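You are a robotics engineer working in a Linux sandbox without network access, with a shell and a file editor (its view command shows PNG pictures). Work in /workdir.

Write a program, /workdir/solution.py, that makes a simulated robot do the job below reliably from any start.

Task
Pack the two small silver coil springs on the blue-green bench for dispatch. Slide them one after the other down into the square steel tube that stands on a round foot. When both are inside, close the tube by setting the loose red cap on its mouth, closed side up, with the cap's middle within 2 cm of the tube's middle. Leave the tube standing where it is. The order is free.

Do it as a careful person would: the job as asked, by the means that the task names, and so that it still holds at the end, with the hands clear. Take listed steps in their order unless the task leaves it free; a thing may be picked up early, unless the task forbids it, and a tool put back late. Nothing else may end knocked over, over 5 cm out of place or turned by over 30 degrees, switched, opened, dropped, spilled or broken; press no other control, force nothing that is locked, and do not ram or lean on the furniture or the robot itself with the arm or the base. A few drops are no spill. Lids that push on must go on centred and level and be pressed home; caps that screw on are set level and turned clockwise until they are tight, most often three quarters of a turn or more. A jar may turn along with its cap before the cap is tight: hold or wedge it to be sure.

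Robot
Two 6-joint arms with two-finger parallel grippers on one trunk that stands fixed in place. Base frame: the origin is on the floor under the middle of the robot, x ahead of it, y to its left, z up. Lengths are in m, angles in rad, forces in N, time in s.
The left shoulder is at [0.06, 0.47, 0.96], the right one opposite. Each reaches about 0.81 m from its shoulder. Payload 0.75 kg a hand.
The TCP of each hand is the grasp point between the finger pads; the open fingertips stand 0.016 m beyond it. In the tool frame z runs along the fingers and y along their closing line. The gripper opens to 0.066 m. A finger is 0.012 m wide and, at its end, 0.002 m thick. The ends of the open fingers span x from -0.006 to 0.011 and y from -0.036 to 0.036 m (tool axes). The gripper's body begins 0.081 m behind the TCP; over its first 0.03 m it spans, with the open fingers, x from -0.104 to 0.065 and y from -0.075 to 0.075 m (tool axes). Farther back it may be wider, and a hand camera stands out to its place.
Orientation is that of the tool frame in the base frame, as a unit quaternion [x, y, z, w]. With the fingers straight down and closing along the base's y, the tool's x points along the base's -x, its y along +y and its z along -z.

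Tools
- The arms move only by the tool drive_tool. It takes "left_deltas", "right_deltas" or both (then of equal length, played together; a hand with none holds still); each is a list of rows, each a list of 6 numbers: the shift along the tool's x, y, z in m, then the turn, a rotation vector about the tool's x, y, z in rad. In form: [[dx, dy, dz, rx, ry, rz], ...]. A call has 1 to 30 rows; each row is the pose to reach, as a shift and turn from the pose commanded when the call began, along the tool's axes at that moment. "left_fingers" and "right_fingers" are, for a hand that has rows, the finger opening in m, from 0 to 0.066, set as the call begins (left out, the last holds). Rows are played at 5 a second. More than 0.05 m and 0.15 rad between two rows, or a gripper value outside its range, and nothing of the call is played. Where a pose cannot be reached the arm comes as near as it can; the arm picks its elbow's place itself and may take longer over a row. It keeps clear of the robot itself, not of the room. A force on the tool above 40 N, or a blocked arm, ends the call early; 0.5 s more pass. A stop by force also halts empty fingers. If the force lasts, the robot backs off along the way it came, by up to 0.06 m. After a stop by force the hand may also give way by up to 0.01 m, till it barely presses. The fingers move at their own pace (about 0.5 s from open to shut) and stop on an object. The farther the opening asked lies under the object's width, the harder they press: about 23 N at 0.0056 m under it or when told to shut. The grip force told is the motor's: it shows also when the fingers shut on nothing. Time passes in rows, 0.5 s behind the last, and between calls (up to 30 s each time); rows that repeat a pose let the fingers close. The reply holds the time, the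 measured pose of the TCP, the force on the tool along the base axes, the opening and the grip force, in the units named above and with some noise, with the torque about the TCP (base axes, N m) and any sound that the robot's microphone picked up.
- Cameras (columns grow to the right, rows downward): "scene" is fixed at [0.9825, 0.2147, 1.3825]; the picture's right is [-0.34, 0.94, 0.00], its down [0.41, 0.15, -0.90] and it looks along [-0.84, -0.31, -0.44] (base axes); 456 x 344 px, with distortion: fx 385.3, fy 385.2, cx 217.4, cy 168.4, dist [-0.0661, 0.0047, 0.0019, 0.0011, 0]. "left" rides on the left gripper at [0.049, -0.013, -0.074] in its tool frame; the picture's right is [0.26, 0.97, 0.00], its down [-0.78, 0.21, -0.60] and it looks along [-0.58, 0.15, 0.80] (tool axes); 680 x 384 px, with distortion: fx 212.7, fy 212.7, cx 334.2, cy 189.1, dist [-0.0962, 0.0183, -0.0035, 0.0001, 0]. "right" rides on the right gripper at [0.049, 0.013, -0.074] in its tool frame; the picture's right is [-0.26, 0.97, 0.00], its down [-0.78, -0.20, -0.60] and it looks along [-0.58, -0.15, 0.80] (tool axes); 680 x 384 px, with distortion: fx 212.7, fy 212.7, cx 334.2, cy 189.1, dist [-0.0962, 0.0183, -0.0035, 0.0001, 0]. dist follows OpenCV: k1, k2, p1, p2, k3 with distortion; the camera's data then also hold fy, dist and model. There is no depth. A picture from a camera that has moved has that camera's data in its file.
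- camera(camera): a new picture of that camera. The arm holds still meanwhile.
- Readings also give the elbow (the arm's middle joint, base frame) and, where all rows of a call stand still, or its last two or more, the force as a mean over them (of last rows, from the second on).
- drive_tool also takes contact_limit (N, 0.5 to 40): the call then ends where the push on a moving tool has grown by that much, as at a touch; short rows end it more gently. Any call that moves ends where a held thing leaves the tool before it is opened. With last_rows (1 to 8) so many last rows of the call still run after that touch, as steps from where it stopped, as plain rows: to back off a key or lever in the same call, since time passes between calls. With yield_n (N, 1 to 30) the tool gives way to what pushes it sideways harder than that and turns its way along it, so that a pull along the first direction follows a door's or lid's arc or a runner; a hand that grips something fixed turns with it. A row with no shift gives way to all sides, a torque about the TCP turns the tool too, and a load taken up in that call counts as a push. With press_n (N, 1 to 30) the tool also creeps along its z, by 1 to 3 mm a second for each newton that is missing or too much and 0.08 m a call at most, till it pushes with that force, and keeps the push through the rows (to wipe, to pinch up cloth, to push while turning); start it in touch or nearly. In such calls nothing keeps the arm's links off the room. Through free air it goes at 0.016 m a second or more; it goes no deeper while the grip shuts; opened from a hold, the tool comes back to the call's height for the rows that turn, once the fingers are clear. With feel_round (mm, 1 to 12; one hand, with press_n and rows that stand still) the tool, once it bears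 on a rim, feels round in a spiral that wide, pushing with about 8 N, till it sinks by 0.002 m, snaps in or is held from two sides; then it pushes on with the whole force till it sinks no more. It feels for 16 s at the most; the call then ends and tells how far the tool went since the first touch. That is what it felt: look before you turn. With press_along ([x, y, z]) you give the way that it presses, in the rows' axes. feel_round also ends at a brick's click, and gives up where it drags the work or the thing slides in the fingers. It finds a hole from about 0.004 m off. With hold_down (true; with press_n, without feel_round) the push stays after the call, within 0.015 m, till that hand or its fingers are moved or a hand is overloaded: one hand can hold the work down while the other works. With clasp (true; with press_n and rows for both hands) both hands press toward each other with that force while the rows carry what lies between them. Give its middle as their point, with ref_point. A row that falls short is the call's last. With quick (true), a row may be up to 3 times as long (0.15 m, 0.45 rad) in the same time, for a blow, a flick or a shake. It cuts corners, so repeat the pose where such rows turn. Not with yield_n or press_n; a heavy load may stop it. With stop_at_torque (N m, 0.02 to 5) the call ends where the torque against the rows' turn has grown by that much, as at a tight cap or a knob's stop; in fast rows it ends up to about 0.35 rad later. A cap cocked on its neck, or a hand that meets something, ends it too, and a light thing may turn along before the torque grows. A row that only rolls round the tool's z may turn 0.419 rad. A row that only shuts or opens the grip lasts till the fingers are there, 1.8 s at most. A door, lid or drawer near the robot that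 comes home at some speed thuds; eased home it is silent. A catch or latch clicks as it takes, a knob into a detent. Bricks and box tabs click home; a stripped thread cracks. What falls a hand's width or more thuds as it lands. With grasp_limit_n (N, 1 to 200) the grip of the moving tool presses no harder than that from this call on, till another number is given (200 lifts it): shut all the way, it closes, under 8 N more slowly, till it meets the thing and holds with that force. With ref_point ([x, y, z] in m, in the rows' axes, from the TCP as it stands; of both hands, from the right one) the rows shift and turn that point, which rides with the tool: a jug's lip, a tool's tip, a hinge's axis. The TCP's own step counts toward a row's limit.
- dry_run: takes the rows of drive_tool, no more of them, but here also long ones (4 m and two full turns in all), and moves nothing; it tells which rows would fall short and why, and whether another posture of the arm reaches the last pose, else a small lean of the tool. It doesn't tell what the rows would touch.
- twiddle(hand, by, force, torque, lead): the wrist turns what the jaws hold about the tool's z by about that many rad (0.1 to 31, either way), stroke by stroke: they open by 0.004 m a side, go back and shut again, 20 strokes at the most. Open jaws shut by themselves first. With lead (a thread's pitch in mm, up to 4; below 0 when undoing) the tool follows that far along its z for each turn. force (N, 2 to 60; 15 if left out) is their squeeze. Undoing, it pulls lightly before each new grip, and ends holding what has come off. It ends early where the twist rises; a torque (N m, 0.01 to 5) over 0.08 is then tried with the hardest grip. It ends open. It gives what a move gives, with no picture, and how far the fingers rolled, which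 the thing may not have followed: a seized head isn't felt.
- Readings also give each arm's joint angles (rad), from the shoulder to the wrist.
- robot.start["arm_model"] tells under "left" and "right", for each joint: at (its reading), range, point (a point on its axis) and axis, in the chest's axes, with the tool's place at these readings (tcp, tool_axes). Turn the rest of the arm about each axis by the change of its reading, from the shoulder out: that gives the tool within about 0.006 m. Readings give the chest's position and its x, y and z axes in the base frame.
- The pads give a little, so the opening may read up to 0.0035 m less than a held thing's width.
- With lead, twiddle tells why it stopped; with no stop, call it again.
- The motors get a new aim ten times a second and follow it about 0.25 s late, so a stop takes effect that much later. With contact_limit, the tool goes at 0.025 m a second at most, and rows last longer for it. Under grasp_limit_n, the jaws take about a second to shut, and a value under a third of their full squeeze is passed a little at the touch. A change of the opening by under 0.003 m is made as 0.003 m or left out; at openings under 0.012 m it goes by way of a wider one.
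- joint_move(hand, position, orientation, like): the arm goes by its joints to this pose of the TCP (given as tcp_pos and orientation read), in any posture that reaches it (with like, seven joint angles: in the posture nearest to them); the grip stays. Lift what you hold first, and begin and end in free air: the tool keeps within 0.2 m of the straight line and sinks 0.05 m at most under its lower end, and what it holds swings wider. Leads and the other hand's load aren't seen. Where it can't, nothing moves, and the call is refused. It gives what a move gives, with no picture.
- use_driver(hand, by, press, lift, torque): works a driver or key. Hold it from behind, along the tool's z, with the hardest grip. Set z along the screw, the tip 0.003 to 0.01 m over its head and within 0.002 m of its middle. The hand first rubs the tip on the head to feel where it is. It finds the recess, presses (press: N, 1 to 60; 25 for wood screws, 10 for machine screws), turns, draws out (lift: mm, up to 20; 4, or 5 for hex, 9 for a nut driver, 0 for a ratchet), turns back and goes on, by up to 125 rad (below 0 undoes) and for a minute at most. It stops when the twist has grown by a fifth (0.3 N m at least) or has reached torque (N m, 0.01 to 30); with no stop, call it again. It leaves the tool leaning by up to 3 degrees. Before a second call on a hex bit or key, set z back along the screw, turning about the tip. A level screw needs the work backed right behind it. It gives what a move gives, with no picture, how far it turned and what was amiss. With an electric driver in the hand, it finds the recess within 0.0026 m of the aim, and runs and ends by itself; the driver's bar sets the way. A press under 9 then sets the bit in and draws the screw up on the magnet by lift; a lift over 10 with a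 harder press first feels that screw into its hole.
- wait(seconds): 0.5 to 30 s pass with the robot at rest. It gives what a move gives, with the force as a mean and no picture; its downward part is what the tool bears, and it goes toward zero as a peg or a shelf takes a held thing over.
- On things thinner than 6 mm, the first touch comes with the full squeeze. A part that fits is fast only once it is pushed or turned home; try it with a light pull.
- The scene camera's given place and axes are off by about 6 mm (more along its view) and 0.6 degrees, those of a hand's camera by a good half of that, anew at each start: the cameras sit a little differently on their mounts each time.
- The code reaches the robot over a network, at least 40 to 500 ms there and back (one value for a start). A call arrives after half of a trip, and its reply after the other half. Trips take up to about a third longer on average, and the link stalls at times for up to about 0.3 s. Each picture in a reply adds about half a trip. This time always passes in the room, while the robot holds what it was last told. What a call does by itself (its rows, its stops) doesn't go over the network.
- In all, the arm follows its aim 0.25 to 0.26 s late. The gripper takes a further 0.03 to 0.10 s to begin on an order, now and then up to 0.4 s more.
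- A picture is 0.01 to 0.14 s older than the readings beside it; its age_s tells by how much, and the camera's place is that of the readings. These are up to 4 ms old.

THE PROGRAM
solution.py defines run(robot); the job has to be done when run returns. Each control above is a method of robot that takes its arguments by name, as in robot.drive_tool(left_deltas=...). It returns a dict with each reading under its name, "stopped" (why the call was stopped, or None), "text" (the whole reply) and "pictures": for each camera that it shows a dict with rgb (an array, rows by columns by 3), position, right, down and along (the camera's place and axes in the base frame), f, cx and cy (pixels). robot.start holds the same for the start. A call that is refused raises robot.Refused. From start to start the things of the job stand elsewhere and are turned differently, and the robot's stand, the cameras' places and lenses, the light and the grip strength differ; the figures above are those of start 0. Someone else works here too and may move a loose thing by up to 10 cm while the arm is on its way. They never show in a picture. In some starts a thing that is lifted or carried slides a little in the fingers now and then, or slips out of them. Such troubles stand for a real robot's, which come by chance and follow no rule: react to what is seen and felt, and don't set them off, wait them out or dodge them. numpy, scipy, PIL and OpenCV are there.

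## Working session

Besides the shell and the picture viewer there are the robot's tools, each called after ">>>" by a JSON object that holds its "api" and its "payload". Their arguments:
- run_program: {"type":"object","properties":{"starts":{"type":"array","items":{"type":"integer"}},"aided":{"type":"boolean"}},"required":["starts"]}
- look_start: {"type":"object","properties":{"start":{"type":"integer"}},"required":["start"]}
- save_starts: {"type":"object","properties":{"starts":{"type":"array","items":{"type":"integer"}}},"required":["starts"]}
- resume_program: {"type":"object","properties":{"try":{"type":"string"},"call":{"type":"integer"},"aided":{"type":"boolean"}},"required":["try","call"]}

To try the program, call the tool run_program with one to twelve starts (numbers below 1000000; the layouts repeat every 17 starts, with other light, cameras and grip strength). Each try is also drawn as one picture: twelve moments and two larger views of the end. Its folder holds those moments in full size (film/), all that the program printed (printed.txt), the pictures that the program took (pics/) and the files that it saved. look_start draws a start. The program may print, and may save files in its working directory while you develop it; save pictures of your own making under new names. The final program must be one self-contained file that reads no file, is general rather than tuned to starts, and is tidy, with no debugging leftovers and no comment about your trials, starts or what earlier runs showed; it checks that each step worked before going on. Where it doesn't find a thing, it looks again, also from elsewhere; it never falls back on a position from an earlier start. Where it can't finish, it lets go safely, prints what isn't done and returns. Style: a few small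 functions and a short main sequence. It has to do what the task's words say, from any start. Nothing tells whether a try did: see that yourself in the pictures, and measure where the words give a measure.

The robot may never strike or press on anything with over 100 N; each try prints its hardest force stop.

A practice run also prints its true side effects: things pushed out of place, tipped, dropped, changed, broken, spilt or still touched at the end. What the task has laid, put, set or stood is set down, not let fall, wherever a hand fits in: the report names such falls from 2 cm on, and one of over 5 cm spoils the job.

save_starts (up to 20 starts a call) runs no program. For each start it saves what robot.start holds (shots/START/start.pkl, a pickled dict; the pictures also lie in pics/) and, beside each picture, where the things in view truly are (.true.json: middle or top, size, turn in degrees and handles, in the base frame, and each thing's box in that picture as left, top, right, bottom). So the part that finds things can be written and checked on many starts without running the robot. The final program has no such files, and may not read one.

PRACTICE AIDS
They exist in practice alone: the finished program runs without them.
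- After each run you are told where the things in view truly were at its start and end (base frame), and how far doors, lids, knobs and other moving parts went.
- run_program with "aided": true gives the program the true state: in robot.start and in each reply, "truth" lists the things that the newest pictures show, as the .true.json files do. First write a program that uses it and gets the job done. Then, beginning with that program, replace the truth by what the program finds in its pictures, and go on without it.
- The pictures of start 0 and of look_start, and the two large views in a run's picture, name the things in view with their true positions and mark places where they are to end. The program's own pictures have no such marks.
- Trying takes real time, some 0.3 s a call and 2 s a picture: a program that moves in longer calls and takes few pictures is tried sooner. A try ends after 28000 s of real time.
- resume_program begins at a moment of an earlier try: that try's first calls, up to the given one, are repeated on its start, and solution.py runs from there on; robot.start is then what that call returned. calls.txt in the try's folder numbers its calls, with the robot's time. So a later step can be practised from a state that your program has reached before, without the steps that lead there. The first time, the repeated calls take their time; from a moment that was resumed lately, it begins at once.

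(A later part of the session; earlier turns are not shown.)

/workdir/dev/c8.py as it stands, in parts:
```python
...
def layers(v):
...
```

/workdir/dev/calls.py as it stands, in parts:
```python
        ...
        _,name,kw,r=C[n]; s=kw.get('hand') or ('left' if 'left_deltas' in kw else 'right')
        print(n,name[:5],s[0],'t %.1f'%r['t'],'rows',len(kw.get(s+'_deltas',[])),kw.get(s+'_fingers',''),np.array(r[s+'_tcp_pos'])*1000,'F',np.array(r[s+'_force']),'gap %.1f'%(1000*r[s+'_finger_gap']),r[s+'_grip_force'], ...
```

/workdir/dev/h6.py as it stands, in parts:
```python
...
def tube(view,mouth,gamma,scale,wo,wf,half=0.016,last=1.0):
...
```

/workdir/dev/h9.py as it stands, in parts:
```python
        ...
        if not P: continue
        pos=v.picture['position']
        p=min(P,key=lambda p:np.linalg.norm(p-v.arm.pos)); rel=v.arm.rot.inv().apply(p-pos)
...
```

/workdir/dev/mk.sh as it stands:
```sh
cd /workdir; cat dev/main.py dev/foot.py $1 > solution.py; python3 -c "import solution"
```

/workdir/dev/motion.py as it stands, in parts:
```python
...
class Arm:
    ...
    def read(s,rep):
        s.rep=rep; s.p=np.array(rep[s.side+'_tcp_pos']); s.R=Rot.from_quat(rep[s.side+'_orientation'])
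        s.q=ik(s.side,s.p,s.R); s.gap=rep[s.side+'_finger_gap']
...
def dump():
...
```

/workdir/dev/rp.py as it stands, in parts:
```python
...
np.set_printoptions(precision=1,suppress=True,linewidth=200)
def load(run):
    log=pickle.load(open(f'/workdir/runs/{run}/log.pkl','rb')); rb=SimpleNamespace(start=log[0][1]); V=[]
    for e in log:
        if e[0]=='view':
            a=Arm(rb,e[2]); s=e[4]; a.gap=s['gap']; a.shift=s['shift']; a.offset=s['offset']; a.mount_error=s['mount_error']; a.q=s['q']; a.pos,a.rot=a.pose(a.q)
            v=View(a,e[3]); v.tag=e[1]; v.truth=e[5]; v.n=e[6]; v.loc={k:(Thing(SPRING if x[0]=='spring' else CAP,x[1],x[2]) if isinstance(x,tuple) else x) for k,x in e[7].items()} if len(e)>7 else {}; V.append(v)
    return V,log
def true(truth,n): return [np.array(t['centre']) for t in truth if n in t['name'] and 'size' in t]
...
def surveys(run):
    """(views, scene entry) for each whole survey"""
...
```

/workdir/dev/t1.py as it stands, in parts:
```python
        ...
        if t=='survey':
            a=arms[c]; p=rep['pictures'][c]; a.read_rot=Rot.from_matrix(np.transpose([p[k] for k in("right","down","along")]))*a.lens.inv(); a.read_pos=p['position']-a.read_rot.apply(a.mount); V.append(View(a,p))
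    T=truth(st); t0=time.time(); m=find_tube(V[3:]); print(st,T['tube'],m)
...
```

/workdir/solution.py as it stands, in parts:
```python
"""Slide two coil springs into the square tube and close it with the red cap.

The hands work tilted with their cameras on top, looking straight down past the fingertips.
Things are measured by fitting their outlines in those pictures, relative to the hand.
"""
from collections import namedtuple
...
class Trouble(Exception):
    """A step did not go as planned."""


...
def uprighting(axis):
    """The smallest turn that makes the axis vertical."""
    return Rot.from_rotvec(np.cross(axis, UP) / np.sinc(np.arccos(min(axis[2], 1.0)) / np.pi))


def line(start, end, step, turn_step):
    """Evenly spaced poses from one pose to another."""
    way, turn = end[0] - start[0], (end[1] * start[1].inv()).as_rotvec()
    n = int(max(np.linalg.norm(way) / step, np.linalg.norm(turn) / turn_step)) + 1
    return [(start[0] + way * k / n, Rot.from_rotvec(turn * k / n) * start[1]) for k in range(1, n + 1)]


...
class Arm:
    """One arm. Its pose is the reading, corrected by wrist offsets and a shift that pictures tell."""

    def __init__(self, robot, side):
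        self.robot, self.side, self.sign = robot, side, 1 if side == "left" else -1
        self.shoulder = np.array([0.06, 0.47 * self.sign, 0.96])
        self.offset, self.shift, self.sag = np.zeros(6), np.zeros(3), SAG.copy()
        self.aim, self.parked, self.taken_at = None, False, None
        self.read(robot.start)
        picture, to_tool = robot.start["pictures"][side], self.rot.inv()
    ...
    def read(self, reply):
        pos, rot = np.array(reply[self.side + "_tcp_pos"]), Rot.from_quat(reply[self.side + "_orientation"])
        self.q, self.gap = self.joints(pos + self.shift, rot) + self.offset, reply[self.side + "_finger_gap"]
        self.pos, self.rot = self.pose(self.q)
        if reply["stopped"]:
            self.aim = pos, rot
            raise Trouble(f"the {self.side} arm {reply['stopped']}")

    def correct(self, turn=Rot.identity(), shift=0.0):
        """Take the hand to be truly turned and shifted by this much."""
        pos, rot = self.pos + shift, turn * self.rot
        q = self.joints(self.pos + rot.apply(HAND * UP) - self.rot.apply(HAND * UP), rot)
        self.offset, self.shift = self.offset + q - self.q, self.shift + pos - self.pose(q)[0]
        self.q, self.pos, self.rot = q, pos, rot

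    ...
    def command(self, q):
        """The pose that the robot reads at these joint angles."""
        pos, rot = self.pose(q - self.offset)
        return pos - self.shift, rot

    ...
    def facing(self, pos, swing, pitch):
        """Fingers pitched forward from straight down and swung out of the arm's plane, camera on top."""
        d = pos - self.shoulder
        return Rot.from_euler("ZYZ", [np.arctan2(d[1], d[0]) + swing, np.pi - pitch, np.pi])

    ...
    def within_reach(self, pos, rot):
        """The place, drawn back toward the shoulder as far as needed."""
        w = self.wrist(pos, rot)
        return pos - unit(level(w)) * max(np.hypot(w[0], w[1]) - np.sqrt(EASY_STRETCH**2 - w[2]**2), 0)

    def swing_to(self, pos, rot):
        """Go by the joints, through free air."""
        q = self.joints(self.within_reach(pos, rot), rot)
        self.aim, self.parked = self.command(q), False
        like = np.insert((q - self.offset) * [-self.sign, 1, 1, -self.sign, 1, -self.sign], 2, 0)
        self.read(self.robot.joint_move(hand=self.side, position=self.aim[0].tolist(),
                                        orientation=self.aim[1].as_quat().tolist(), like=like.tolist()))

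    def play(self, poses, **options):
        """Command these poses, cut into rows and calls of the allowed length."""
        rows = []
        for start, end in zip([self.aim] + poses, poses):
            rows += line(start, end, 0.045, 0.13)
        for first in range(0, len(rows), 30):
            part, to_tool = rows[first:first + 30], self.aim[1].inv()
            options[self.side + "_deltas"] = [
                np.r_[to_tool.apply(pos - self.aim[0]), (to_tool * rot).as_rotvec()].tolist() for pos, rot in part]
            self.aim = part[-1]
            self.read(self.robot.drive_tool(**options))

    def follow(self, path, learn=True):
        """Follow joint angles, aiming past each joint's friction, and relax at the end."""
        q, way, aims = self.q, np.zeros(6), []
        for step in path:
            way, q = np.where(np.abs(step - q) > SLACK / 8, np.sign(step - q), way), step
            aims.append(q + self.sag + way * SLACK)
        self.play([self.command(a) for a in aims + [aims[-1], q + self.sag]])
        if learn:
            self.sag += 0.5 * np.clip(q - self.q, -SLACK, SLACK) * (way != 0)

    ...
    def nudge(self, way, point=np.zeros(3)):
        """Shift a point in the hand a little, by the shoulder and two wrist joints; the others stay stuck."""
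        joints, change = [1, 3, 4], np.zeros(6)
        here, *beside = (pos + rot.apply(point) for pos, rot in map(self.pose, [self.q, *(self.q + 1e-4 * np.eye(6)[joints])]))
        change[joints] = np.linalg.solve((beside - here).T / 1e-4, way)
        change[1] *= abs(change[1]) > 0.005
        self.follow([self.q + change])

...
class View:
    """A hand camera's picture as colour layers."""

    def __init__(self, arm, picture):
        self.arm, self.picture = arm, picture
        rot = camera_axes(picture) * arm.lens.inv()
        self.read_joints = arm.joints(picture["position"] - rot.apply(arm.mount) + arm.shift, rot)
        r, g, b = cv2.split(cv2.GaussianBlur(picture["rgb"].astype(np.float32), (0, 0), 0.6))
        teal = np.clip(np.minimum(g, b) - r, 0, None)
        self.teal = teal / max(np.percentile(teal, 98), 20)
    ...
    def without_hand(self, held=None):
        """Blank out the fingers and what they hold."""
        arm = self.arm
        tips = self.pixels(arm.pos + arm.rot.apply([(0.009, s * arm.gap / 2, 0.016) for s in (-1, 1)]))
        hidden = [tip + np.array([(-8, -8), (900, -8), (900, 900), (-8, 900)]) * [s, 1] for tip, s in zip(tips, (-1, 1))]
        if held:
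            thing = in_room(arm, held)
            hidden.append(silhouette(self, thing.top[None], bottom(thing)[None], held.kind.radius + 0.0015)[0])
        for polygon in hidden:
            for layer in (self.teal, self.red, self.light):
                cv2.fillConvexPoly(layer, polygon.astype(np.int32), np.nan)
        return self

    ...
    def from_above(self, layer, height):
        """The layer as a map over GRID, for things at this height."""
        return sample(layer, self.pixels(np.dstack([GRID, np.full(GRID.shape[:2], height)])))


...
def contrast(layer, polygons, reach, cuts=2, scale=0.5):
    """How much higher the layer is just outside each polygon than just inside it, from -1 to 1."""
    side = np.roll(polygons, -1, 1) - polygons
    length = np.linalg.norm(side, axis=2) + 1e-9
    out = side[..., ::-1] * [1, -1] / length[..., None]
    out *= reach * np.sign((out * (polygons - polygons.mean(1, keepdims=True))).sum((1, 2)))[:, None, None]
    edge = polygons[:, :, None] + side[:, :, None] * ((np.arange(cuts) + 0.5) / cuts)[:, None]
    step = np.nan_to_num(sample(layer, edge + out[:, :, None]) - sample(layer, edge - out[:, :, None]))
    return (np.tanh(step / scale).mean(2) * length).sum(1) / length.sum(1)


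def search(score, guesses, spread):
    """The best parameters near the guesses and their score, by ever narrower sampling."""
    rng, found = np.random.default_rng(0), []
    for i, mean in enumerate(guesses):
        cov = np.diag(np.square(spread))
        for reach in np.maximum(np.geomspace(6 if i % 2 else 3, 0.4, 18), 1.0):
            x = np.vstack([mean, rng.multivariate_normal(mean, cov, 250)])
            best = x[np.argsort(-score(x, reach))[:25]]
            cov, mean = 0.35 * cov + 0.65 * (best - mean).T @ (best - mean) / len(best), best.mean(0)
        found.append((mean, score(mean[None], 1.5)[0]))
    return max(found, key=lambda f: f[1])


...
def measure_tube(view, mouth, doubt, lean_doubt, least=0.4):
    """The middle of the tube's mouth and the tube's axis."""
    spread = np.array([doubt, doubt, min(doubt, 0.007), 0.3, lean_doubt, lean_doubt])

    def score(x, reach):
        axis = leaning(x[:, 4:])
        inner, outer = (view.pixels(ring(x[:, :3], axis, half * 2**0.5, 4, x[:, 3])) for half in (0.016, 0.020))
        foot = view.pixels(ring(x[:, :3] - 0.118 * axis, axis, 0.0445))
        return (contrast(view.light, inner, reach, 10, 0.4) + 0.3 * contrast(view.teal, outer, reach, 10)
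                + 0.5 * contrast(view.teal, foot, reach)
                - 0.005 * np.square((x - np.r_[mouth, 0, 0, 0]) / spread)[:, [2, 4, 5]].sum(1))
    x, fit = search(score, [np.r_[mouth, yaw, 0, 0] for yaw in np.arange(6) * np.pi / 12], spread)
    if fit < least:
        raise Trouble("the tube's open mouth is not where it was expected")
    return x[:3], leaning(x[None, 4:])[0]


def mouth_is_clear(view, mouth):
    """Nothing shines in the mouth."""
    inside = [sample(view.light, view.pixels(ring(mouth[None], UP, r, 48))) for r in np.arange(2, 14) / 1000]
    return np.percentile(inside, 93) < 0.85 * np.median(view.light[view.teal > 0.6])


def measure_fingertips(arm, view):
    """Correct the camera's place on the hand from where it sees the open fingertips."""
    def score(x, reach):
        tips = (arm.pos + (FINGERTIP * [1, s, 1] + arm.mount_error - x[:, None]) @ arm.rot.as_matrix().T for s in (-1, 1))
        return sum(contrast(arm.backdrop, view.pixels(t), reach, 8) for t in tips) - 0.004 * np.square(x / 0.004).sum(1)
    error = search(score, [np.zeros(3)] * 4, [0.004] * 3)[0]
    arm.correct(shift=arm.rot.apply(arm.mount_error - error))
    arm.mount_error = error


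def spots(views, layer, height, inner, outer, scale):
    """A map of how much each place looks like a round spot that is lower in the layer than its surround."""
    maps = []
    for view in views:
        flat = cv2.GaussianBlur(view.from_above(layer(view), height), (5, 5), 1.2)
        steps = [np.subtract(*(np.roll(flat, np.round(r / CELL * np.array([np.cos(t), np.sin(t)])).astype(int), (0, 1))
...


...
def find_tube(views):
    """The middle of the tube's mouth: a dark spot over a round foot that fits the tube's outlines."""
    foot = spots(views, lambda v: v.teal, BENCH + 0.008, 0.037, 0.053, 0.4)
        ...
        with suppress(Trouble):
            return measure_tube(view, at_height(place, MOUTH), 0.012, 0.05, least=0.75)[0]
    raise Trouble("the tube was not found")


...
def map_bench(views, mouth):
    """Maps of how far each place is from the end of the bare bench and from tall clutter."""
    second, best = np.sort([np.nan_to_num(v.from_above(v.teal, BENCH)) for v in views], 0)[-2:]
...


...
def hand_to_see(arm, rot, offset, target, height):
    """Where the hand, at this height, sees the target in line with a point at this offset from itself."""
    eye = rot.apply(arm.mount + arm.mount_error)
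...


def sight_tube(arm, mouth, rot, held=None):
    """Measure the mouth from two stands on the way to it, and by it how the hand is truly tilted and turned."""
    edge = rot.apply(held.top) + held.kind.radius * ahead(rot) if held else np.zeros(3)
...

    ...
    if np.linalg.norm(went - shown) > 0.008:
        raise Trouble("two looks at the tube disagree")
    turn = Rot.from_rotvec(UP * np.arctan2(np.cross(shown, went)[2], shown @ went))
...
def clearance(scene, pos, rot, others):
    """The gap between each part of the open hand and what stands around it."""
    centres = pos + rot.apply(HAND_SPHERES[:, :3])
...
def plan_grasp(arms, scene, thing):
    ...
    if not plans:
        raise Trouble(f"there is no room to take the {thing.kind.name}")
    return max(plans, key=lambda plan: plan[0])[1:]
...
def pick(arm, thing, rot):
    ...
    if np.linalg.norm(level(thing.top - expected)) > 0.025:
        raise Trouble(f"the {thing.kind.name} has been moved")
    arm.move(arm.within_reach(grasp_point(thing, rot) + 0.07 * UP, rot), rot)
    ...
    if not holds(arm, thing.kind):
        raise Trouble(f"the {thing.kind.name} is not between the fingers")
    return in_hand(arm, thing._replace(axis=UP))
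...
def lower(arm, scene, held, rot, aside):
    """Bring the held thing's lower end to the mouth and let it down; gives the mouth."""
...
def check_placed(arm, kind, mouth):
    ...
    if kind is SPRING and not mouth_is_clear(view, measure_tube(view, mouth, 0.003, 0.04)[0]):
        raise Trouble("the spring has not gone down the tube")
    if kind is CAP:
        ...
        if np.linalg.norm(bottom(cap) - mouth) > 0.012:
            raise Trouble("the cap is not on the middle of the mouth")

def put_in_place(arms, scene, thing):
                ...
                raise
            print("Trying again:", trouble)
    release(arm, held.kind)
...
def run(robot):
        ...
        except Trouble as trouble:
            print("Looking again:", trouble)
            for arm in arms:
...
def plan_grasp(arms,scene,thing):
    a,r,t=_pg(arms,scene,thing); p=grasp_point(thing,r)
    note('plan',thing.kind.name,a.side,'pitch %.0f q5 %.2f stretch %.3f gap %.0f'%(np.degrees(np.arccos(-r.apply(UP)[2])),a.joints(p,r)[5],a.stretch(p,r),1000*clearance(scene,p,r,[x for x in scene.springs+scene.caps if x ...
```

```bash
cd /workdir/dev; cat > main.py <<'E'
"""Slide two coil springs into the square tube and close it with the red cap.

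The hands work tilted with their cameras on top, looking straight down past the fingertips.
Things are measured by fitting their outlines in those pictures, relative to the hand.
"""
from collections import namedtuple
from contextlib import suppress
from itertools import product
from types import SimpleNamespace

import cv2
import numpy as np
from scipy import ndimage
from scipy.spatial.transform import Rotation as Rot

UP = np.array([0.0, 0.0, 1.0])
BENCH, MOUTH, CLUTTER_TOP, CARRY, TRAVEL = 0.85, 0.97, 0.955, 1.04, 1.08  # heights
OPEN = 0.066
Kind = namedtuple("Kind", "name radius height grip_depth squeeze tolerance lean_doubt")
SPRING = Kind("spring", 0.0139, 0.040, 0.004, 20, 0.0007, 0.08)
CAP = Kind("cap", 0.0193, 0.022, -0.001, 12, 0.0015, 0.01)
BORE = 0.0106  # a spring's inner radius
Thing = namedtuple("Thing", "kind centre axis")

CELL = 0.002
GRID = np.stack(np.meshgrid(np.arange(0.15, 0.85, CELL), np.arange(-0.35, 0.40, CELL), indexing="ij"), -1)
LOOKOUTS = {"left": [(0.25, 0.14, 1.15), (0.30, 0.0, 1.14), (0.42, 0.12, 1.12)],
            "right": [(0.25, -0.14, 1.15), (0.32, 0.02, 1.13), (0.45, -0.06, 1.11)]}

UPPER_ARM, FOREARM, HAND, KINK = 0.3059, 0.30, 0.1997, np.arctan2(0.06, 0.3)
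EASY_STRETCH, FULL_STRETCH = 0.56, 0.592  # shoulder to wrist; a straighter arm feels false forces
SLACK = np.array([0.0035, 0.018, 0.008, 0.004, 0.005, 0.004])  # dead band of each joint's friction
SAG = np.array([0.0, -0.022, -0.006, 0.002, -0.002, 0.002])
PLUMB_PITCH = 0.63  # the hand's pitch at which its camera looks straight down

# The hand's shape in tool axes: spheres (x, y, z, radius) around it, a finger's outline and its open tip's.
HAND_SPHERES = np.array(
    [(0.002, y, 0.010, 0.007) for y in (-0.036, 0.036)] + [(0.004, y, -0.02, 0.014) for y in (-0.042, 0.042)]
    + [(x, y, -0.06, 0.018) for x in (-0.012, 0.015) for y in (-0.05, 0.05)]
    + [(x, y, -0.097, 0.02) for x in (-0.012, 0.012) for y in (-0.06, -0.03, 0, 0.03, 0.06)]
    + [(-0.094, y, -0.111, 0.02) for y in (-0.008, 0.008)]
    + [(0.05, 0, -0.085, 0.026), (-0.055, 0, -0.12, 0.025), (0, 0, -0.14, 0.04), (0, 0, -0.2, 0.045)])
FINGER = np.array([(0.010, -0.001, 0.017), (-0.003, -0.001, 0.017), (-0.012, -0.001, -0.06),
                   (0.0, 0.08, -0.07), (0.02, 0.06, -0.05), (0.018, 0.01, -0.012)])
FINGERTIP = np.array([(0.0158, 0.0417, -0.012), (0.0083, 0.035, 0.016), (0.0083, 0.033, 0.016),
                      (-0.0016, 0.033, 0.016), (-0.0048, 0.033, -0.012)])


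class Trouble(Exception):
    """A step did not go as planned."""


# ---------------------------------------------------------------- geometry

def unit(v):
    return v / np.linalg.norm(v, axis=-1, keepdims=True)


def level(v):
    return v * [1, 1, 0]


def at_height(p, z):
    return np.array([p[0], p[1], z])


def toward(angle):
    return np.array([np.cos(angle), np.sin(angle), 0.0])


def ahead(rot):
    return unit(level(rot.apply(UP)))


def top(thing):
    return thing.centre + thing.kind.height / 2 * thing.axis


def bottom(thing):
    return thing.centre - thing.kind.height / 2 * thing.axis


def lies(thing):
    return abs(thing.axis[2]) < 0.7


def uprighting(axis):
    """The smallest turn that makes the axis vertical."""
    return Rot.from_rotvec(np.cross(axis, UP) / np.sinc(np.arccos(min(axis[2], 1.0)) / np.pi))


def line(start, end, step, turn_step):
    """Evenly spaced poses from one pose to another."""
    way, turn = end[0] - start[0], (end[1] * start[1].inv()).as_rotvec()
    n = int(max(np.linalg.norm(way) / step, np.linalg.norm(turn) / turn_step)) + 1
    return [(start[0] + way * k / n, Rot.from_rotvec(turn * k / n) * start[1]) for k in range(1, n + 1)]


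def ring(centres, axis, radius, corners=24, phase=0.0):
    a = unit(np.cross(axis, [0.0, 1.0, 0.0123]))
    t = (np.arange(corners) * 2 * np.pi / corners + np.reshape(phase, (-1, 1)))[..., None]
    return centres[:, None] + radius * (np.cos(t) * a[..., None, :] + np.sin(t) * np.cross(axis, a)[..., None, :])


def camera_axes(picture):
    return Rot.from_matrix(np.transpose([picture[key] for key in ("right", "down", "along")]))


# ---------------------------------------------------------------- motion

class Arm:
    """One arm. Its pose is the reading, corrected by wrist offsets and a shift that pictures tell."""

    def __init__(self, robot, side):
        self.robot, self.side, self.sign = robot, side, 1 if side == "left" else -1
        self.shoulder = np.array([0.06, 0.47 * self.sign, 0.96])
        self.offset, self.shift, self.sag = np.zeros(6), np.zeros(3), SAG.copy()
        self.aim, self.parked, self.held = None, False, None  # held: a Thing in tool axes
        self.read(robot.start)
        picture, to_tool = robot.start["pictures"][side], self.rot.inv()
        self.mount, self.lens = to_tool.apply(picture["position"] - self.pos), to_tool * camera_axes(picture)
        self.mount_error, self.backdrop = np.zeros(3), 0

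    def read(self, reply):
        pos, rot = np.array(reply[self.side + "_tcp_pos"]), Rot.from_quat(reply[self.side + "_orientation"])
        self.q, self.gap = self.joints(pos + self.shift, rot) + self.offset, reply[self.side + "_finger_gap"]
        self.pos, self.rot = self.pose(self.q)
        if reply["stopped"]:
            self.aim = pos, rot
            raise Trouble(f"the {self.side} arm {reply['stopped']}")

    def correct(self, turn=Rot.identity(), shift=0.0):
        """Take the hand to be truly turned and shifted by this much."""
        pos, rot = self.pos + shift, turn * self.rot
        q = self.joints(self.pos + rot.apply(HAND * UP) - self.rot.apply(HAND * UP), rot)
        self.offset, self.shift = self.offset + q - self.q, self.shift + pos - self.pose(q)[0]
        self.q, self.pos, self.rot = q, pos, rot

    def pose(self, q):
        upper, fore = Rot.from_euler("ZY", [[q[0], q[1] + KINK], [q[0], q[1] + q[2]]])
        rot = fore * Rot.from_euler("ZYZ", q[3:])
        links = upper.apply(UPPER_ARM * UP) + fore.apply(FOREARM * UP) + rot.apply(HAND * UP)
        return self.shoulder + self.shift + links, rot

    def command(self, q):
        """The pose that the robot reads at these joint angles."""
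        pos, rot = self.pose(q - self.offset)
        return pos - self.shift, rot

    def wrist(self, pos, rot):
        return pos - rot.apply(HAND * UP) - self.shoulder - self.shift

    def joints(self, pos, rot):
        w = self.wrist(pos, rot)
        d = min(np.linalg.norm(w), UPPER_ARM + FOREARM - 1e-4)
        heading, lean = np.arctan2(w[1], w[0]), np.arctan2(np.hypot(w[0], w[1]), w[2])
        a = np.arccos((UPPER_ARM**2 + d * d - FOREARM**2) / (2 * UPPER_ARM * d))
        b = np.arccos((FOREARM**2 + d * d - UPPER_ARM**2) / (2 * FOREARM * d))
        hand = Rot.from_euler("ZY", [heading, lean + b]).inv() * rot
        return np.r_[heading, lean - a - KINK, a + b + KINK, hand.as_euler("ZYZ")]

    def facing(self, pos, swing, pitch):
        """Fingers pitched forward from straight down and swung out of the arm's plane, camera on top."""
        d = pos - self.shoulder
        return Rot.from_euler("ZYZ", [np.arctan2(d[1], d[0]) + swing, np.pi - pitch, np.pi])

    def roll_side(self):
        """The side to which the hand can swing without rolling over."""
        return 1 if self.q[5] >= 0 else -1

    def stretch(self, pos, rot):
        return np.linalg.norm(self.wrist(pos, rot))

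    def strain(self, pos, rot):
        return max(self.stretch(pos, rot) - EASY_STRETCH, 0)

    def reaches(self, pos, rot):
        if not 0.25 < self.stretch(pos, rot) < FULL_STRETCH:
            return False
        q = self.joints(pos, rot) - self.offset
        return abs(q[3]) < 1.3 and 0.25 < q[4] < 2.1 and abs(q[5]) < 2.9

    def within_reach(self, pos, rot, stretch=EASY_STRETCH + 0.01):
        """The place, drawn back toward the shoulder as far as needed."""
        w = self.wrist(pos, rot)
        return pos - unit(level(w)) * max(np.hypot(w[0], w[1]) - np.sqrt(stretch**2 - w[2]**2), 0)

    def in_hand(self, thing):
        to_tool = self.rot.inv()
        return Thing(thing.kind, to_tool.apply(thing.centre - self.pos), to_tool.apply(thing.axis))

    def in_room(self, held):
        return Thing(held.kind, self.pos + self.rot.apply(held.centre), self.rot.apply(held.axis))

    def holds(self):
        return self.held is not None and abs(self.gap - 2 * self.held.kind.radius + 0.001) < 0.006

    def swing_to(self, pos, rot):
        """Go by the joints, through free air."""
        q = self.joints(self.within_reach(pos, rot), rot)
        aim, like = self.command(q), np.insert((q - self.offset) * [-self.sign, 1, 1, -self.sign, 1, -self.sign], 2, 0)
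        reply = self.robot.joint_move(hand=self.side, position=aim[0].tolist(),
                                      orientation=aim[1].as_quat().tolist(), like=like.tolist())
        self.aim, self.parked = aim, False
        self.read(reply)

    def play(self, poses, **options):
        """Command these poses, cut into rows and calls of the allowed length."""
        rows = []
        for start, end in zip([self.aim] + poses, poses):
            rows += line(start, end, 0.045, 0.13)
        for first in range(0, len(rows), 30):
            part, to_tool = rows[first:first + 30], self.aim[1].inv()
            options[self.side + "_deltas"] = [
                np.r_[to_tool.apply(pos - self.aim[0]), (to_tool * rot).as_rotvec()].tolist() for pos, rot in part]
            reply, self.aim = self.robot.drive_tool(**options), part[-1]
            self.read(reply)

    def follow(self, path, learn=True):
        """Follow joint angles, aiming past each joint's friction, and relax at the end."""
        q, way, aims = self.q, np.zeros(6), []
        for step in path:
            way, q = np.where(np.abs(step - q) > SLACK / 8, np.sign(step - q), way), step
            aims.append(q + self.sag + way * SLACK)
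        self.play([self.command(a) for a in aims + [aims[-1], q + self.sag]])
        if learn:
            self.sag += 0.5 * np.clip(q - self.q, -SLACK, SLACK) * (way != 0)

    def move(self, pos, rot=None, step=0.025):
        """Go in a straight line, slowly where the arm is stretched."""
        start, end = (self.pos, self.rot), (pos, self.rot if rot is None else rot)
        step = min(step, 0.01) if self.strain(*start) or self.strain(*end) else step
        self.follow([self.joints(*pose) for pose in line(start, end, step, 0.08)])

    def nudge(self, way, point=np.zeros(3)):
        """Shift a point in the hand a little, by the shoulder and two wrist joints; the others stay stuck."""
        joints, change = [1, 3, 4], np.zeros(6)
        poses = map(self.pose, [self.q, *(self.q + 1e-4 * np.eye(6)[joints])])
        here, *beside = (pos + rot.apply(point) for pos, rot in poses)
        change[joints] = np.linalg.solve((beside - here).T / 1e-4, way)
        change[1] *= abs(change[1]) > 0.005
        self.follow([self.q + change])

    def lift(self, height):
        """Go up or down softly by the shoulder alone, which is a plumb way near its own height."""
        turn = -np.eye(6)[1] * height / np.linalg.norm(level(self.pos - self.shoulder))
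        self.follow([self.q + turn * k / 5 for k in range(1, 6)], learn=False)

    def grip(self, gap, squeeze=20):
        self.play([self.aim] * 2, grasp_limit_n=squeeze, **{self.side + "_fingers": gap})

    def rise(self, height):
        """Go up to this height, on after a stop that friction may have caused."""
        for _ in range(3):
            with suppress(Trouble):
                if self.pos[2] < height - 0.04:
                    self.lift(0.03)
                if self.pos[2] < height - 0.01:
                    self.move(self.within_reach(at_height(self.pos, height), self.rot))
                return
        raise Trouble(f"the {self.side} hand cannot rise")

    def park(self):
        if not self.parked:
            self.rise(TRAVEL)
            pos = np.array([0.26, 0.34 * self.sign, 1.17])
            self.swing_to(pos, self.facing(pos, 0.4 * self.roll_side(), PLUMB_PITCH))
        self.parked = True

    def look(self):
        view = View(self, self.robot.camera(camera=self.side)["pictures"][self.side])
        if self.gap > OPEN - 0.001:
            self.backdrop = np.maximum(self.backdrop, view.teal)
        return view


# ---------------------------------------------------------------- vision

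class View:
    """A hand camera's picture as colour layers."""

    def __init__(self, arm, picture):
        self.arm, self.picture = arm, picture
        rot = camera_axes(picture) * arm.lens.inv()
        self.read_joints = arm.joints(picture["position"] - rot.apply(arm.mount) + arm.shift, rot)
        r, g, b = cv2.split(cv2.GaussianBlur(picture["rgb"].astype(np.float32), (0, 0), 0.6))
        teal = np.clip(np.minimum(g, b) - r, 0, None)
        self.teal = teal / max(np.percentile(teal, 98), 20)
        self.red = np.clip(r - g - 2 * np.abs(b - g), 0, None) / 100
        self.light = (r + g + b) / 765

    def without_hand(self):
        """Blank out the fingers and what they hold."""
        arm = self.arm
        hidden = [self.pixels(arm.pos + arm.rot.apply((FINGER + [0, arm.gap / 2, 0]) * [1, s, 1])) for s in (-1, 1)]
        if arm.held:
            thing = arm.in_room(arm.held)
            hidden.append(silhouette(self, top(thing)[None], bottom(thing)[None], thing.kind.radius + 0.0015)[0])
        for polygon, layer in product(hidden, (self.teal, self.red, self.light)):
            cv2.fillConvexPoly(layer, cv2.convexHull(polygon.round().astype(np.int32)), np.nan)
        return self

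    def camera(self):
        arm = self.arm
        pos, rot = arm.pose(self.read_joints + arm.offset)
        return pos + rot.apply(arm.mount + arm.mount_error), rot * arm.lens

    def pixels(self, points):
        (eye, axes), picture = self.camera(), self.picture
        seen = (points - eye) @ axes.as_matrix()
        x, y = (np.clip(seen[..., i] / np.maximum(seen[..., 2], 1e-3), -3, 3) for i in (0, 1))
        k1, k2, p1, p2, k3 = picture["dist"]
        r = x * x + y * y
        gain = 1 + r * (k1 + r * (k2 + r * k3))
        return np.stack([(x * gain + 2 * p1 * x * y + p2 * (r + 2 * x * x)) * picture["f"] + picture["cx"],
                         (y * gain + p1 * (r + 2 * y * y) + 2 * p2 * x * y) * picture["fy"] + picture["cy"]], -1)

    def from_above(self, layer, height):
        """The layer as a map over GRID, for things at this height."""
        return sample(layer, self.pixels(np.dstack([GRID, np.full(GRID.shape[:2], height)])))


def sample(layer, pixels):
    flat = pixels.astype(np.float32).reshape(len(pixels), -1, 2)
    return cv2.remap(layer, flat, None, cv2.INTER_LINEAR, borderValue=np.nan).reshape(pixels.shape[:-1])


def silhouette(view, near, far, radius):
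    """The outlines of cylinders between these ends."""
    axis, t = unit(near - far), np.arange(32) * np.pi / 16
    pixels = view.pixels(np.concatenate([ring(near, axis, radius), ring(far, axis, radius)], 1))
    return np.take_along_axis(pixels, (pixels @ [np.cos(t), np.sin(t)]).argmax(1)[..., None], 1)


def see_through(view, near, far):
    """The outlines of what shows through springs between these ends, and how wide they are, from 0 to 1."""
    axis, eye = unit(near - far), view.camera()[0]
    gain = (((eye - far) * axis).sum(1) / ((eye - near) * axis).sum(1))[:, None].clip(0.5, 2)
    middle = eye + (near - eye) * gain
    spokes = ring(far, axis, BORE) - middle[:, None]
    spokes *= np.minimum(1, BORE * gain / np.linalg.norm(spokes, axis=2))[..., None]
    width = (1 + gain[:, 0] - np.linalg.norm(middle - far, axis=1) / BORE) / 1.2
    return view.pixels(middle[:, None] + spokes), width.clip(0, 1)


def contrast(layer, polygons, reach, cuts=2, scale=0.5):
    """How much higher the layer is just outside each polygon than just inside it, from -1 to 1."""
    side = np.roll(polygons, -1, 1) - polygons
    length = np.linalg.norm(side, axis=2) + 1e-9
    out = side[..., ::-1] * [1, -1] / length[..., None]
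    out *= reach * np.sign((out * (polygons - polygons.mean(1, keepdims=True))).sum((1, 2)))[:, None, None]
    edge = polygons[:, :, None] + side[:, :, None] * ((np.arange(cuts) + 0.5) / cuts)[:, None]
    step = np.nan_to_num(sample(layer, edge + out[:, :, None]) - sample(layer, edge - out[:, :, None]))
    return (np.tanh(step / scale).mean(2) * length).sum(1) / length.sum(1)


def search(score, guesses, spread):
    """The best parameters near the guesses and their score, by ever narrower sampling."""
    rng, found = np.random.default_rng(0), []
    for i, mean in enumerate(guesses):
        cov = np.diag(np.square(spread))
        for reach in np.maximum(np.geomspace(6 if i % 2 else 3, 0.4, 18), 1.0):
            x = np.vstack([mean, rng.multivariate_normal(mean, cov, 250)])
            best = x[np.argsort(-score(x, reach))[:25]]
            cov, mean = 0.35 * cov + 0.65 * (best - mean).T @ (best - mean) / len(best), best.mean(0)
        found.append((mean, score(mean[None], 1.5)[0]))
    return max(found, key=lambda f: f[1])


def outline_score(view, thing, reach):
    if thing.kind is CAP:
        return -contrast(view.red, silhouette(view, top(thing), bottom(thing), CAP.radius), reach, scale=0.7)
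    near, far = top(thing) - 0.002 * thing.axis, bottom(thing) + 0.002 * thing.axis
    bore, width = see_through(view, near, far)
    return (contrast(view.teal, silhouette(view, near, far, SPRING.radius), reach, 3)
            - 0.7 * width * (contrast(view.teal, bore, reach, 1) + 0.3))


def fit_outline(view, guess, doubt, lean_doubt):
    """How well the thing's outline can be made to fit near the guess, and the thing so placed."""
    spread = np.array([doubt, doubt, min(doubt, 0.007), lean_doubt, lean_doubt])
    across = ring(np.zeros((1, 3)), guess.axis, 1, 4)[0, :2]

    def placed(x):
        return Thing(guess.kind, guess.centre + x[..., :3], unit(guess.axis + x[..., 3:] @ across))

    def score(x, reach):
        return outline_score(view, placed(x), reach) - 0.007 * np.square(x / spread)[:, 2:].sum(1)
    x, fit = search(score, [np.zeros(5)] * 4, spread)
    return fit, placed(x)


def measure(view, guess, doubt, lean_doubt=0.03, other_guesses=()):
    """The thing as this view shows it, within about `doubt` of the guess or else of one of the others."""
    fits = [fit_outline(view, guess, doubt, lean_doubt)]
    if fits[0][0] < 0.6:
        fits += [fit_outline(view, other, doubt, 0.08) for other in other_guesses]
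    fit, thing = max(fits, key=lambda f: f[0])
    if fit < (0.36 if guess.kind is SPRING else 0.5):
        raise Trouble(f"the {guess.kind.name} is not where it was expected")
    return thing


def measure_tube(view, mouth, doubt, lean_doubt, least=0.35):
    """The middle of the tube's mouth and the tube's axis."""
    spread = np.array([doubt, doubt, min(doubt, 0.007), 0.3, lean_doubt, lean_doubt])

    def axes(x):
        return unit(np.c_[x[:, 4:], np.ones(len(x))])

    def score(x, reach):
        inner, outer = (view.pixels(ring(x[:, :3], axes(x), half * 2**0.5, 4, x[:, 3])) for half in (0.016, 0.020))
        foot = view.pixels(ring(x[:, :3] - 0.118 * axes(x), axes(x), 0.0445))
        return (contrast(view.light, inner, reach, 10, 0.4) + 0.5 * contrast(view.teal, outer, reach, 10)
                + 0.5 * contrast(view.teal, foot, reach)
                - 0.003 * np.square((x - np.r_[mouth, 0, 0, 0]) / spread)[:, [2, 4, 5]].sum(1))
    x, fit = search(score, [np.r_[mouth, yaw, 0, 0] for yaw in np.arange(6) * np.pi / 12], spread)
    if fit < least:
        raise Trouble("the tube's open mouth is not where it was expected")
    return x[:3], axes(x[None])[0]


def measure_fingertips(arm, view):
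    """Correct the camera's place on the hand from where it sees the open fingertips."""
    def score(x, reach):
        tips = [(FINGERTIP * [1, s, 1] + arm.mount_error - x[:, None]) @ arm.rot.as_matrix().T for s in (-1, 1)]
        return (sum(contrast(arm.backdrop, view.pixels(arm.pos + tip), reach, 8) for tip in tips)
                - 0.004 * np.square(x / 0.004).sum(1))
    error = search(score, [np.zeros(3)] * 4, [0.004] * 3)[0]
    arm.correct(shift=arm.rot.apply(arm.mount_error - error))
    arm.mount_error = error


def mouth_is_clear(view, mouth):
    """Nothing shines in the mouth."""
    inside = [sample(view.light, view.pixels(ring(mouth[None], UP, r, 48))) for r in np.arange(2, 14) / 1000]
    return np.percentile(inside, 93) < 0.78 * np.median(view.light[view.teal > 0.6])


def tube_is_full(view, mouth):
    """A coil shows at the depth where the upper of two springs ends."""
    centres = mouth + np.array(list(product(np.arange(-3, 4), np.arange(-3, 4), [-28]))) / 1000
    inner, coil, outer = (sample(np.log(view.light + 0.04), view.pixels(ring(centres, UP, r, 36)))
                          for r in (0.009, 0.0122, 0.0154))
    return np.clip(coil - np.maximum(inner, outer), -0.05, 0.4).mean(1).max() > 0.08


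def coil_is_unmoved(before, after, held):
    """The held spring's upper coil looks the same in two views."""
    spring = after.arm.in_room(held)
    coil = ring((top(spring) - 0.003 * spring.axis)[None], spring.axis, np.arange(10, 14)[:, None, None] / 1000, 72)
    return np.corrcoef([sample(view.light, after.pixels(coil)).ravel() for view in (before, after)])[0, 1] > 0.5


def spots(views, layer, height, inner, outer, scale):
    """A map of how much each place looks like a round spot that is lower in the layer than its surround."""
    maps = []
    for view in views:
        flat = cv2.GaussianBlur(view.from_above(layer(view), height), (5, 5), 1.2)
        steps = [np.subtract(*(np.roll(flat, np.round(r / CELL * toward(t)[:2]).astype(int), (0, 1))
                               for r in (outer, inner))) for t in np.arange(16) * np.pi / 8]
        maps.append(ndimage.maximum_filter(np.tanh(np.nan_to_num(steps) / scale).mean(0), 7))
    return cv2.GaussianBlur(np.sort(maps, 0)[-2:].mean(0), (0, 0), 2)


def peaks(scores, least):
    cells = np.argwhere((scores == ndimage.maximum_filter(scores, 21)) & (scores > least))
    return [GRID[i, j] for i, j in sorted(cells, key=lambda c: -scores[tuple(c)])]


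def distance_to(point):
    return np.linalg.norm(GRID - point[:2], axis=2)


def depth_in(mask):
    return ndimage.distance_transform_edt(mask) * CELL


def find_tube(views, last_seen):
    """The middle of the tube's mouth: a dark spot over a round foot that fits the tube's outlines."""
    foot = spots(views, lambda v: v.teal, BENCH + 0.008, 0.037, 0.053, 0.4)
    mouth = spots(views, lambda v: np.sqrt(v.light), MOUTH, 0.009, 0.020, 0.2)
    places = peaks(ndimage.maximum_filter(foot, 9) + mouth, 0.45)[:5]
    for place, view in product(places if last_seen is None else [last_seen] + places, views):
        with suppress(Trouble):
            return measure_tube(view, at_height(place, MOUTH), 0.012, 0.05, least=0.65)[0]
    raise Trouble("the tube was not found")


def map_bench(views, mouth):
    """Maps of how far each place is from the end of the bare bench and from tall clutter."""
    second, best = np.sort([np.nan_to_num(v.from_above(v.teal, BENCH)) for v in views], 0)[-2:]
    wide = np.uint8(depth_in(best > 0.5) > 0.02)
    bench = depth_in(cv2.fillConvexPoly(wide, cv2.convexHull(cv2.findNonZero(wide)), 1) == 0) < 0.02
    bare = bench & ((best > 0.65) | (second > 0.4))
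    covered = bench & ~bare & (distance_to(mouth) > 0.05)
    return depth_in(bare), depth_in(depth_in(covered) < 0.026) - 0.030


def find_things(views, scene):
    """Note the cap and the springs on the bench, the nearer spring last."""
    red = spots(views, lambda v: -v.red, BENCH + 0.015, 0.008, 0.034, 0.5) * (scene.clutter > 0)
    scene.caps = [Thing(CAP, at_height(p, BENCH + CAP.height / 2), UP) for p in peaks(red, 0.6)[:1]]
    small = spots(views, lambda v: v.teal + np.minimum(2 * v.red, 0.8), BENCH + 0.02, 0.008, 0.029, 0.4)
    small *= (scene.clutter > 0.005) & (distance_to(scene.mouth) > 0.05)
    places = [p for p in peaks(small, 0.66) if all(np.linalg.norm(p - cap.centre[:2]) > 0.038 for cap in scene.caps)]
    places = sorted(places[:1 if scene.packed else 2], key=lambda p: -p[0])
    scene.springs = [Thing(SPRING, at_height(p, BENCH + SPRING.height / 2), UP) for p in places]
    scene.none_left = not places


# ---------------------------------------------------------------- looking around

def hand_to_see(arm, rot, offset, target, height):
    """Where the hand, at this height, sees the target in line with a point at this offset from itself."""
    eye = rot.apply(arm.mount + arm.mount_error)
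    ray = offset - eye
    return at_height(target - eye + ray * (height + eye[2] - target[2]) / ray[2], height)


def sight_tube(arm, scene, rot):
    """Measure the mouth from two stands on the way to it, and by it how the hand is truly tilted and turned."""
    edge = rot.apply(top(arm.held)) + arm.held.kind.radius * ahead(rot) if arm.held else np.zeros(3)
    hang = -rot.apply(bottom(arm.held))[2] if arm.held else 0.035

    def look_from(mouth, before, height):
        pos = hand_to_see(arm, rot, edge, mouth - before * ahead(rot), mouth[2] + hang + height)
        arm.move(arm.within_reach(pos, rot, FULL_STRETCH), rot, 0.015)
        return arm.look().without_hand()
    view = look_from(scene.mouth, 0.06, 0.025)
    try:
        mouth, axis = measure_tube(view, scene.mouth, 0.010, 0.03, least=0.55)
    except Trouble:
        scene.mouth = at_height(find_tube([view], None), MOUTH)
        raise
    first, first_sight = arm.pos, uprighting(axis).apply(mouth - arm.pos)
    arm.correct(uprighting(axis))
    view = look_from(first + first_sight, 0.012, 0.014)
    sight = measure_tube(view, first + first_sight, 0.003, 0.005)[0] - arm.pos
    went, shown = level(arm.pos - first), level(first_sight - sight)
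    if np.linalg.norm(went - shown) > 0.008:
        raise Trouble("two looks at the tube disagree")
    turn = Rot.from_rotvec(UP * np.arctan2(np.cross(shown, went)[2], max(shown @ went, 0.04**2)))
    arm.correct(turn)
    return arm.pos + turn.apply(sight), view


def survey(arms, scene, attempt):
    """Look over the bench with both hands, in another order and from other places at each attempt."""
    views, aside = [], 0.04 * min(attempt, 1) * toward(2.4 * attempt)
    for arm in arms[::-1] if attempt % 2 else arms:
        first = not views
        for i, pos in enumerate(LOOKOUTS[arm.side] + aside):
            rot = arm.facing(pos, 0.4, PLUMB_PITCH)
            (arm.move if i else arm.swing_to)(arm.within_reach(pos, rot), rot)
            views.append(arm.look().without_hand())
        if first:
            scene.mouth = find_tube(views, scene.mouth)
        rots = [arm.facing(scene.mouth, 0.4, pitch) for pitch in (PLUMB_PITCH, 0.75, 0.87)]
        mouth, view = sight_tube(arm, scene, min(rots, key=lambda rot: arm.strain(scene.mouth + 0.03 * UP, rot)))
        if first:
            scene.mouth, scene.full = at_height(mouth, MOUTH), tube_is_full(view, mouth)
        arm.correct(shift=scene.mouth - mouth)
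        rot = arm.facing(scene.mouth, 0.4, PLUMB_PITCH)
        arm.move(arm.within_reach(scene.mouth + 0.12 * UP, rot), rot)
        views.append(arm.look().without_hand())
        arm.park()
    scene.bare, scene.clutter = map_bench(views, scene.mouth)
    find_things(views, scene)


# ---------------------------------------------------------------- planning

def clearance(scene, pos, rot):
    """The gap between each part of the open hand and what stands around it."""
    centres = pos + rot.apply(HAND_SPHERES[:, :3])
    posts = [(scene.mouth, 0.028), (at_height(scene.mouth, BENCH + 0.01), 0.045)]
    posts += [(top(thing), thing.kind.radius) for thing in scene.springs + scene.caps]
    sides = [np.linalg.norm(level(centres - head), axis=1) - radius for head, radius in posts]
    sides.append(ndimage.map_coordinates(scene.clutter, (centres[:, :2] - GRID[0, 0]).T / CELL, order=1, mode="nearest"))
    above = centres[:, 2] - np.array([head[2] for head, _ in posts] + [CLUTTER_TOP])[:, None]
    gaps = np.hypot(np.maximum(sides, 0), np.maximum(above, 0)).min(0)
    return np.minimum(gaps, np.where(HAND_SPHERES[:, 2] < 0, centres[:, 2] - BENCH, 1)) - HAND_SPHERES[:, 3]


def comfort(arm, scene, pos, rot):
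    """How well the open hand comes down to this pose: with much room and little strain. Minus infinity if not."""
    if not arm.reaches(pos, rot):
        return -np.inf
    way = [pos, pos + 0.03 * UP] + [arm.within_reach(pos + h * UP, rot) for h in (0.07, 0.1, 0.13)]
    gaps = np.min([clearance(scene, p, rot) for p in way], 0).clip(max=0.03)
    return gaps.min() + 0.3 * gaps.mean() - 0.8 * arm.strain(pos, rot) if gaps.min() > 0.002 else -np.inf


def best_of(plans, task):
    worth, *plan = max(plans, key=lambda p: p[0], default=[-np.inf])
    if worth == -np.inf:
        raise Trouble(f"there is no room to {task}")
    return plan


def as_gripped(thing, rot):
    """The thing upright, or lying along the fingers with its top toward the hand."""
    return thing._replace(axis=-ahead(rot) if lies(thing) else UP)


def grasp_point(thing, rot):
    thing = as_gripped(thing, rot)
    return top(thing) - thing.kind.grip_depth * thing.axis - 0.003 * ahead(rot) + 0.006 * lies(thing) * UP


def ways_to_tube(arm, scene, pitch, side):
    """Strain and orientation of each way to reach over the mouth at this pitch."""
    over = scene.mouth + 0.045 * UP
    rots = [arm.facing(scene.mouth, side * swing, pitch) for swing in (0.4, 0.3, 0.22)]
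    return [(-arm.strain(over, rot), rot) for rot in rots if 0.25 < pitch < 1.0 and arm.reaches(over, rot)]


def plan_grasp(arms, scene, thing):
    """The arm and the orientation that take the thing most easily, if possible in a grip that reaches the tube."""
    plans, swings = [], np.radians([s * a for s in (-1, 1) for a in (15, 22, 30, 40, 50, 60, 70, 80, 90)])
    for arm, pitch, swing in product(arms, np.radians(np.arange(20, 56, 3)), swings):
        rot = arm.facing(thing.centre, swing, pitch)
        if lies(thing):
            askew = np.arccos(abs(ahead(rot) @ thing.axis))
            extra = -0.1 * askew - 0.1 * abs(pitch - 0.77) if askew < 0.4 else -np.inf
        else:
            ease = max((e for e, _ in ways_to_tube(arm, scene, pitch, np.sign(swing))), default=-0.05)
            extra = 0.8 * ease - 0.03 * abs(pitch - PLUMB_PITCH) - 0.003 * abs(swing)
        plans.append((comfort(arm, scene, grasp_point(thing, rot), rot) + extra, arm, rot))
    return best_of(plans, f"take the {thing.kind.name}")


def plan_carry(arm, scene):
    """The orientation that has the held thing upright over the mouth."""
    pitch = np.arctan2(arm.held.axis[0], -arm.held.axis[2])
    rot, = best_of(ways_to_tube(arm, scene, pitch, arm.roll_side()), "reach the tube in this grip")
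    return uprighting(rot.apply(arm.held.axis)) * rot


def plan_setting_down(arm, scene):
    """The pose that stands the held thing on a free spot of the bench, handy for both arms."""
    room = np.min([scene.bare, scene.clutter - 0.02, distance_to(scene.mouth) - 0.07]
                  + [distance_to(thing.centre) - 0.03 for thing in scene.springs + scene.caps], 0)
    handy = 0.5 * room.clip(max=0.06) - 0.15 * np.hypot(GRID[..., 0] - 0.06, np.abs(GRID[..., 1]) + 0.47)
    cells = sorted(12 * np.argwhere(room[::12, ::12] > 0.03), key=lambda c: -handy[tuple(c)])[:40]
    upright, plans = uprighting(arm.rot.apply(arm.held.axis)) * arm.rot, []
    for yaw, tilt in product(np.arange(18) * np.pi / 9, (0, -0.15, 0.15)):
        rot = Rot.from_rotvec(yaw * UP) * upright * Rot.from_rotvec([0, tilt, 0])
        for i, j in cells:
            pos = at_height(GRID[i, j], BENCH + 0.003) - rot.apply(bottom(arm.held))
            plans.append((comfort(arm, scene, pos, rot) + handy[i, j] - 0.15 * abs(tilt), pos, rot))
    return best_of(plans, f"set down the {arm.held.kind.name}")


# ---------------------------------------------------------------- handling

def inspect(arms, scene, thing):
    """Bring the best hand over the thing and see how it stands or lies; gives that arm, its orientation and the thing."""
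    arm, rot = plan_grasp(arms, scene, thing)
    for other in arms:
        (other.rise(TRAVEL) if other is arm else other.park())
    arm.swing_to(at_height(thing.centre, TRAVEL), rot)
    arm.move(arm.within_reach(at_height(thing.centre, CARRY - 0.02), rot), rot)
    view = arm.look()
    measure_fingertips(arm, view)
    lying = [Thing(SPRING, at_height(thing.centre, BENCH + SPRING.radius), toward(t)) for t in np.arange(6) * np.pi / 6]
    found = measure(view, thing, 0.012, other_guesses=lying if thing.kind is SPRING else [])
    if np.linalg.norm(level(found.centre - thing.centre)) > 0.03:
        raise Trouble(f"the {thing.kind.name} has been moved")
    return inspect(arms, scene, found) if lies(found) and not lies(thing) else (arm, rot, found)


def pick(arms, scene, thing):
    """Take the thing by its upper end; gives the arm that holds it."""
    arm, rot, thing = inspect(arms, scene, thing)
    arm.move(arm.within_reach(grasp_point(thing, rot) + 0.07 * UP, rot), rot)
    thing = measure(arm.look(), thing, 0.005)
    for height in (0.03, 0.0):
        arm.move(grasp_point(thing, rot) + height * UP, rot, 0.012)
        thing = measure(arm.look(), thing, 0.003)
    for _ in range(3):
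        if np.linalg.norm(grasp_point(thing, rot) - arm.pos) > 0.002:
            arm.nudge(grasp_point(thing, rot) - arm.pos)
    arm.held = arm.in_hand(as_gripped(thing, arm.rot))
    arm.grip(0.0, thing.kind.squeeze)
    if not arm.holds():
        raise Trouble(f"the {thing.kind.name} is not between the fingers")
    return arm


def measure_held(arm, scene):
    """Measure how the thing sits in the fingers, against bare bench near the tube; gives the view."""
    worth = np.minimum(scene.bare, 0.06) - 0.15 * distance_to(scene.mouth)
    spot = at_height(GRID[np.unravel_index(worth.argmax(), worth.shape)], BENCH)
    rot, held = plan_carry(arm, scene), arm.held
    arm.rise(CARRY)
    arm.move(arm.within_reach(hand_to_see(arm, rot, rot.apply(top(held)), spot, CARRY), rot), rot)
    turns = [Rot.from_rotvec([0, t, 0]) for t in (-0.7, -0.35, 0.35, 0.7, 1.05) if held.kind is SPRING]
    pivoted = [arm.in_room(Thing(SPRING, turn.apply(held.centre), turn.apply(held.axis))) for turn in turns]
    view = arm.look()
    arm.held = arm.in_hand(measure(view, arm.in_room(held), 0.004, held.kind.lean_doubt, pivoted))
    return view


def height_over(arm, mouth):
    return bottom(arm.in_room(arm.held))[2] - mouth[2]


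def hover_over_mouth(arm, scene, aside):
    """Bring the held thing's lower end just above the mouth; gives the mouth."""
    lean = Rot.from_rotvec(0.02 * unit(np.cross(scene.mouth - arm.shoulder, UP)))  # letting it down turns it back
    mouth, _ = sight_tube(arm, scene, lean * plan_carry(arm, scene))
    goal = mouth + aside + 0.010 * UP
    arm.move(arm.pos + goal - bottom(arm.in_room(arm.held)), step=0.012)
    for _ in range(12):
        miss = goal - bottom(arm.in_room(arm.held))
        if np.linalg.norm(level(miss)) < arm.held.kind.tolerance and abs(miss[2]) < 0.004:
            break
        arm.nudge(miss, bottom(arm.held))
    return mouth


def release(arm):
    """Open a little, see that the fingers have come free, and draw them off upward."""
    kind = arm.held.kind
    for _ in range(3):
        arm.grip(2 * kind.radius + 0.011)
        if arm.gap > 2 * kind.radius + 0.007:
            arm.held = None
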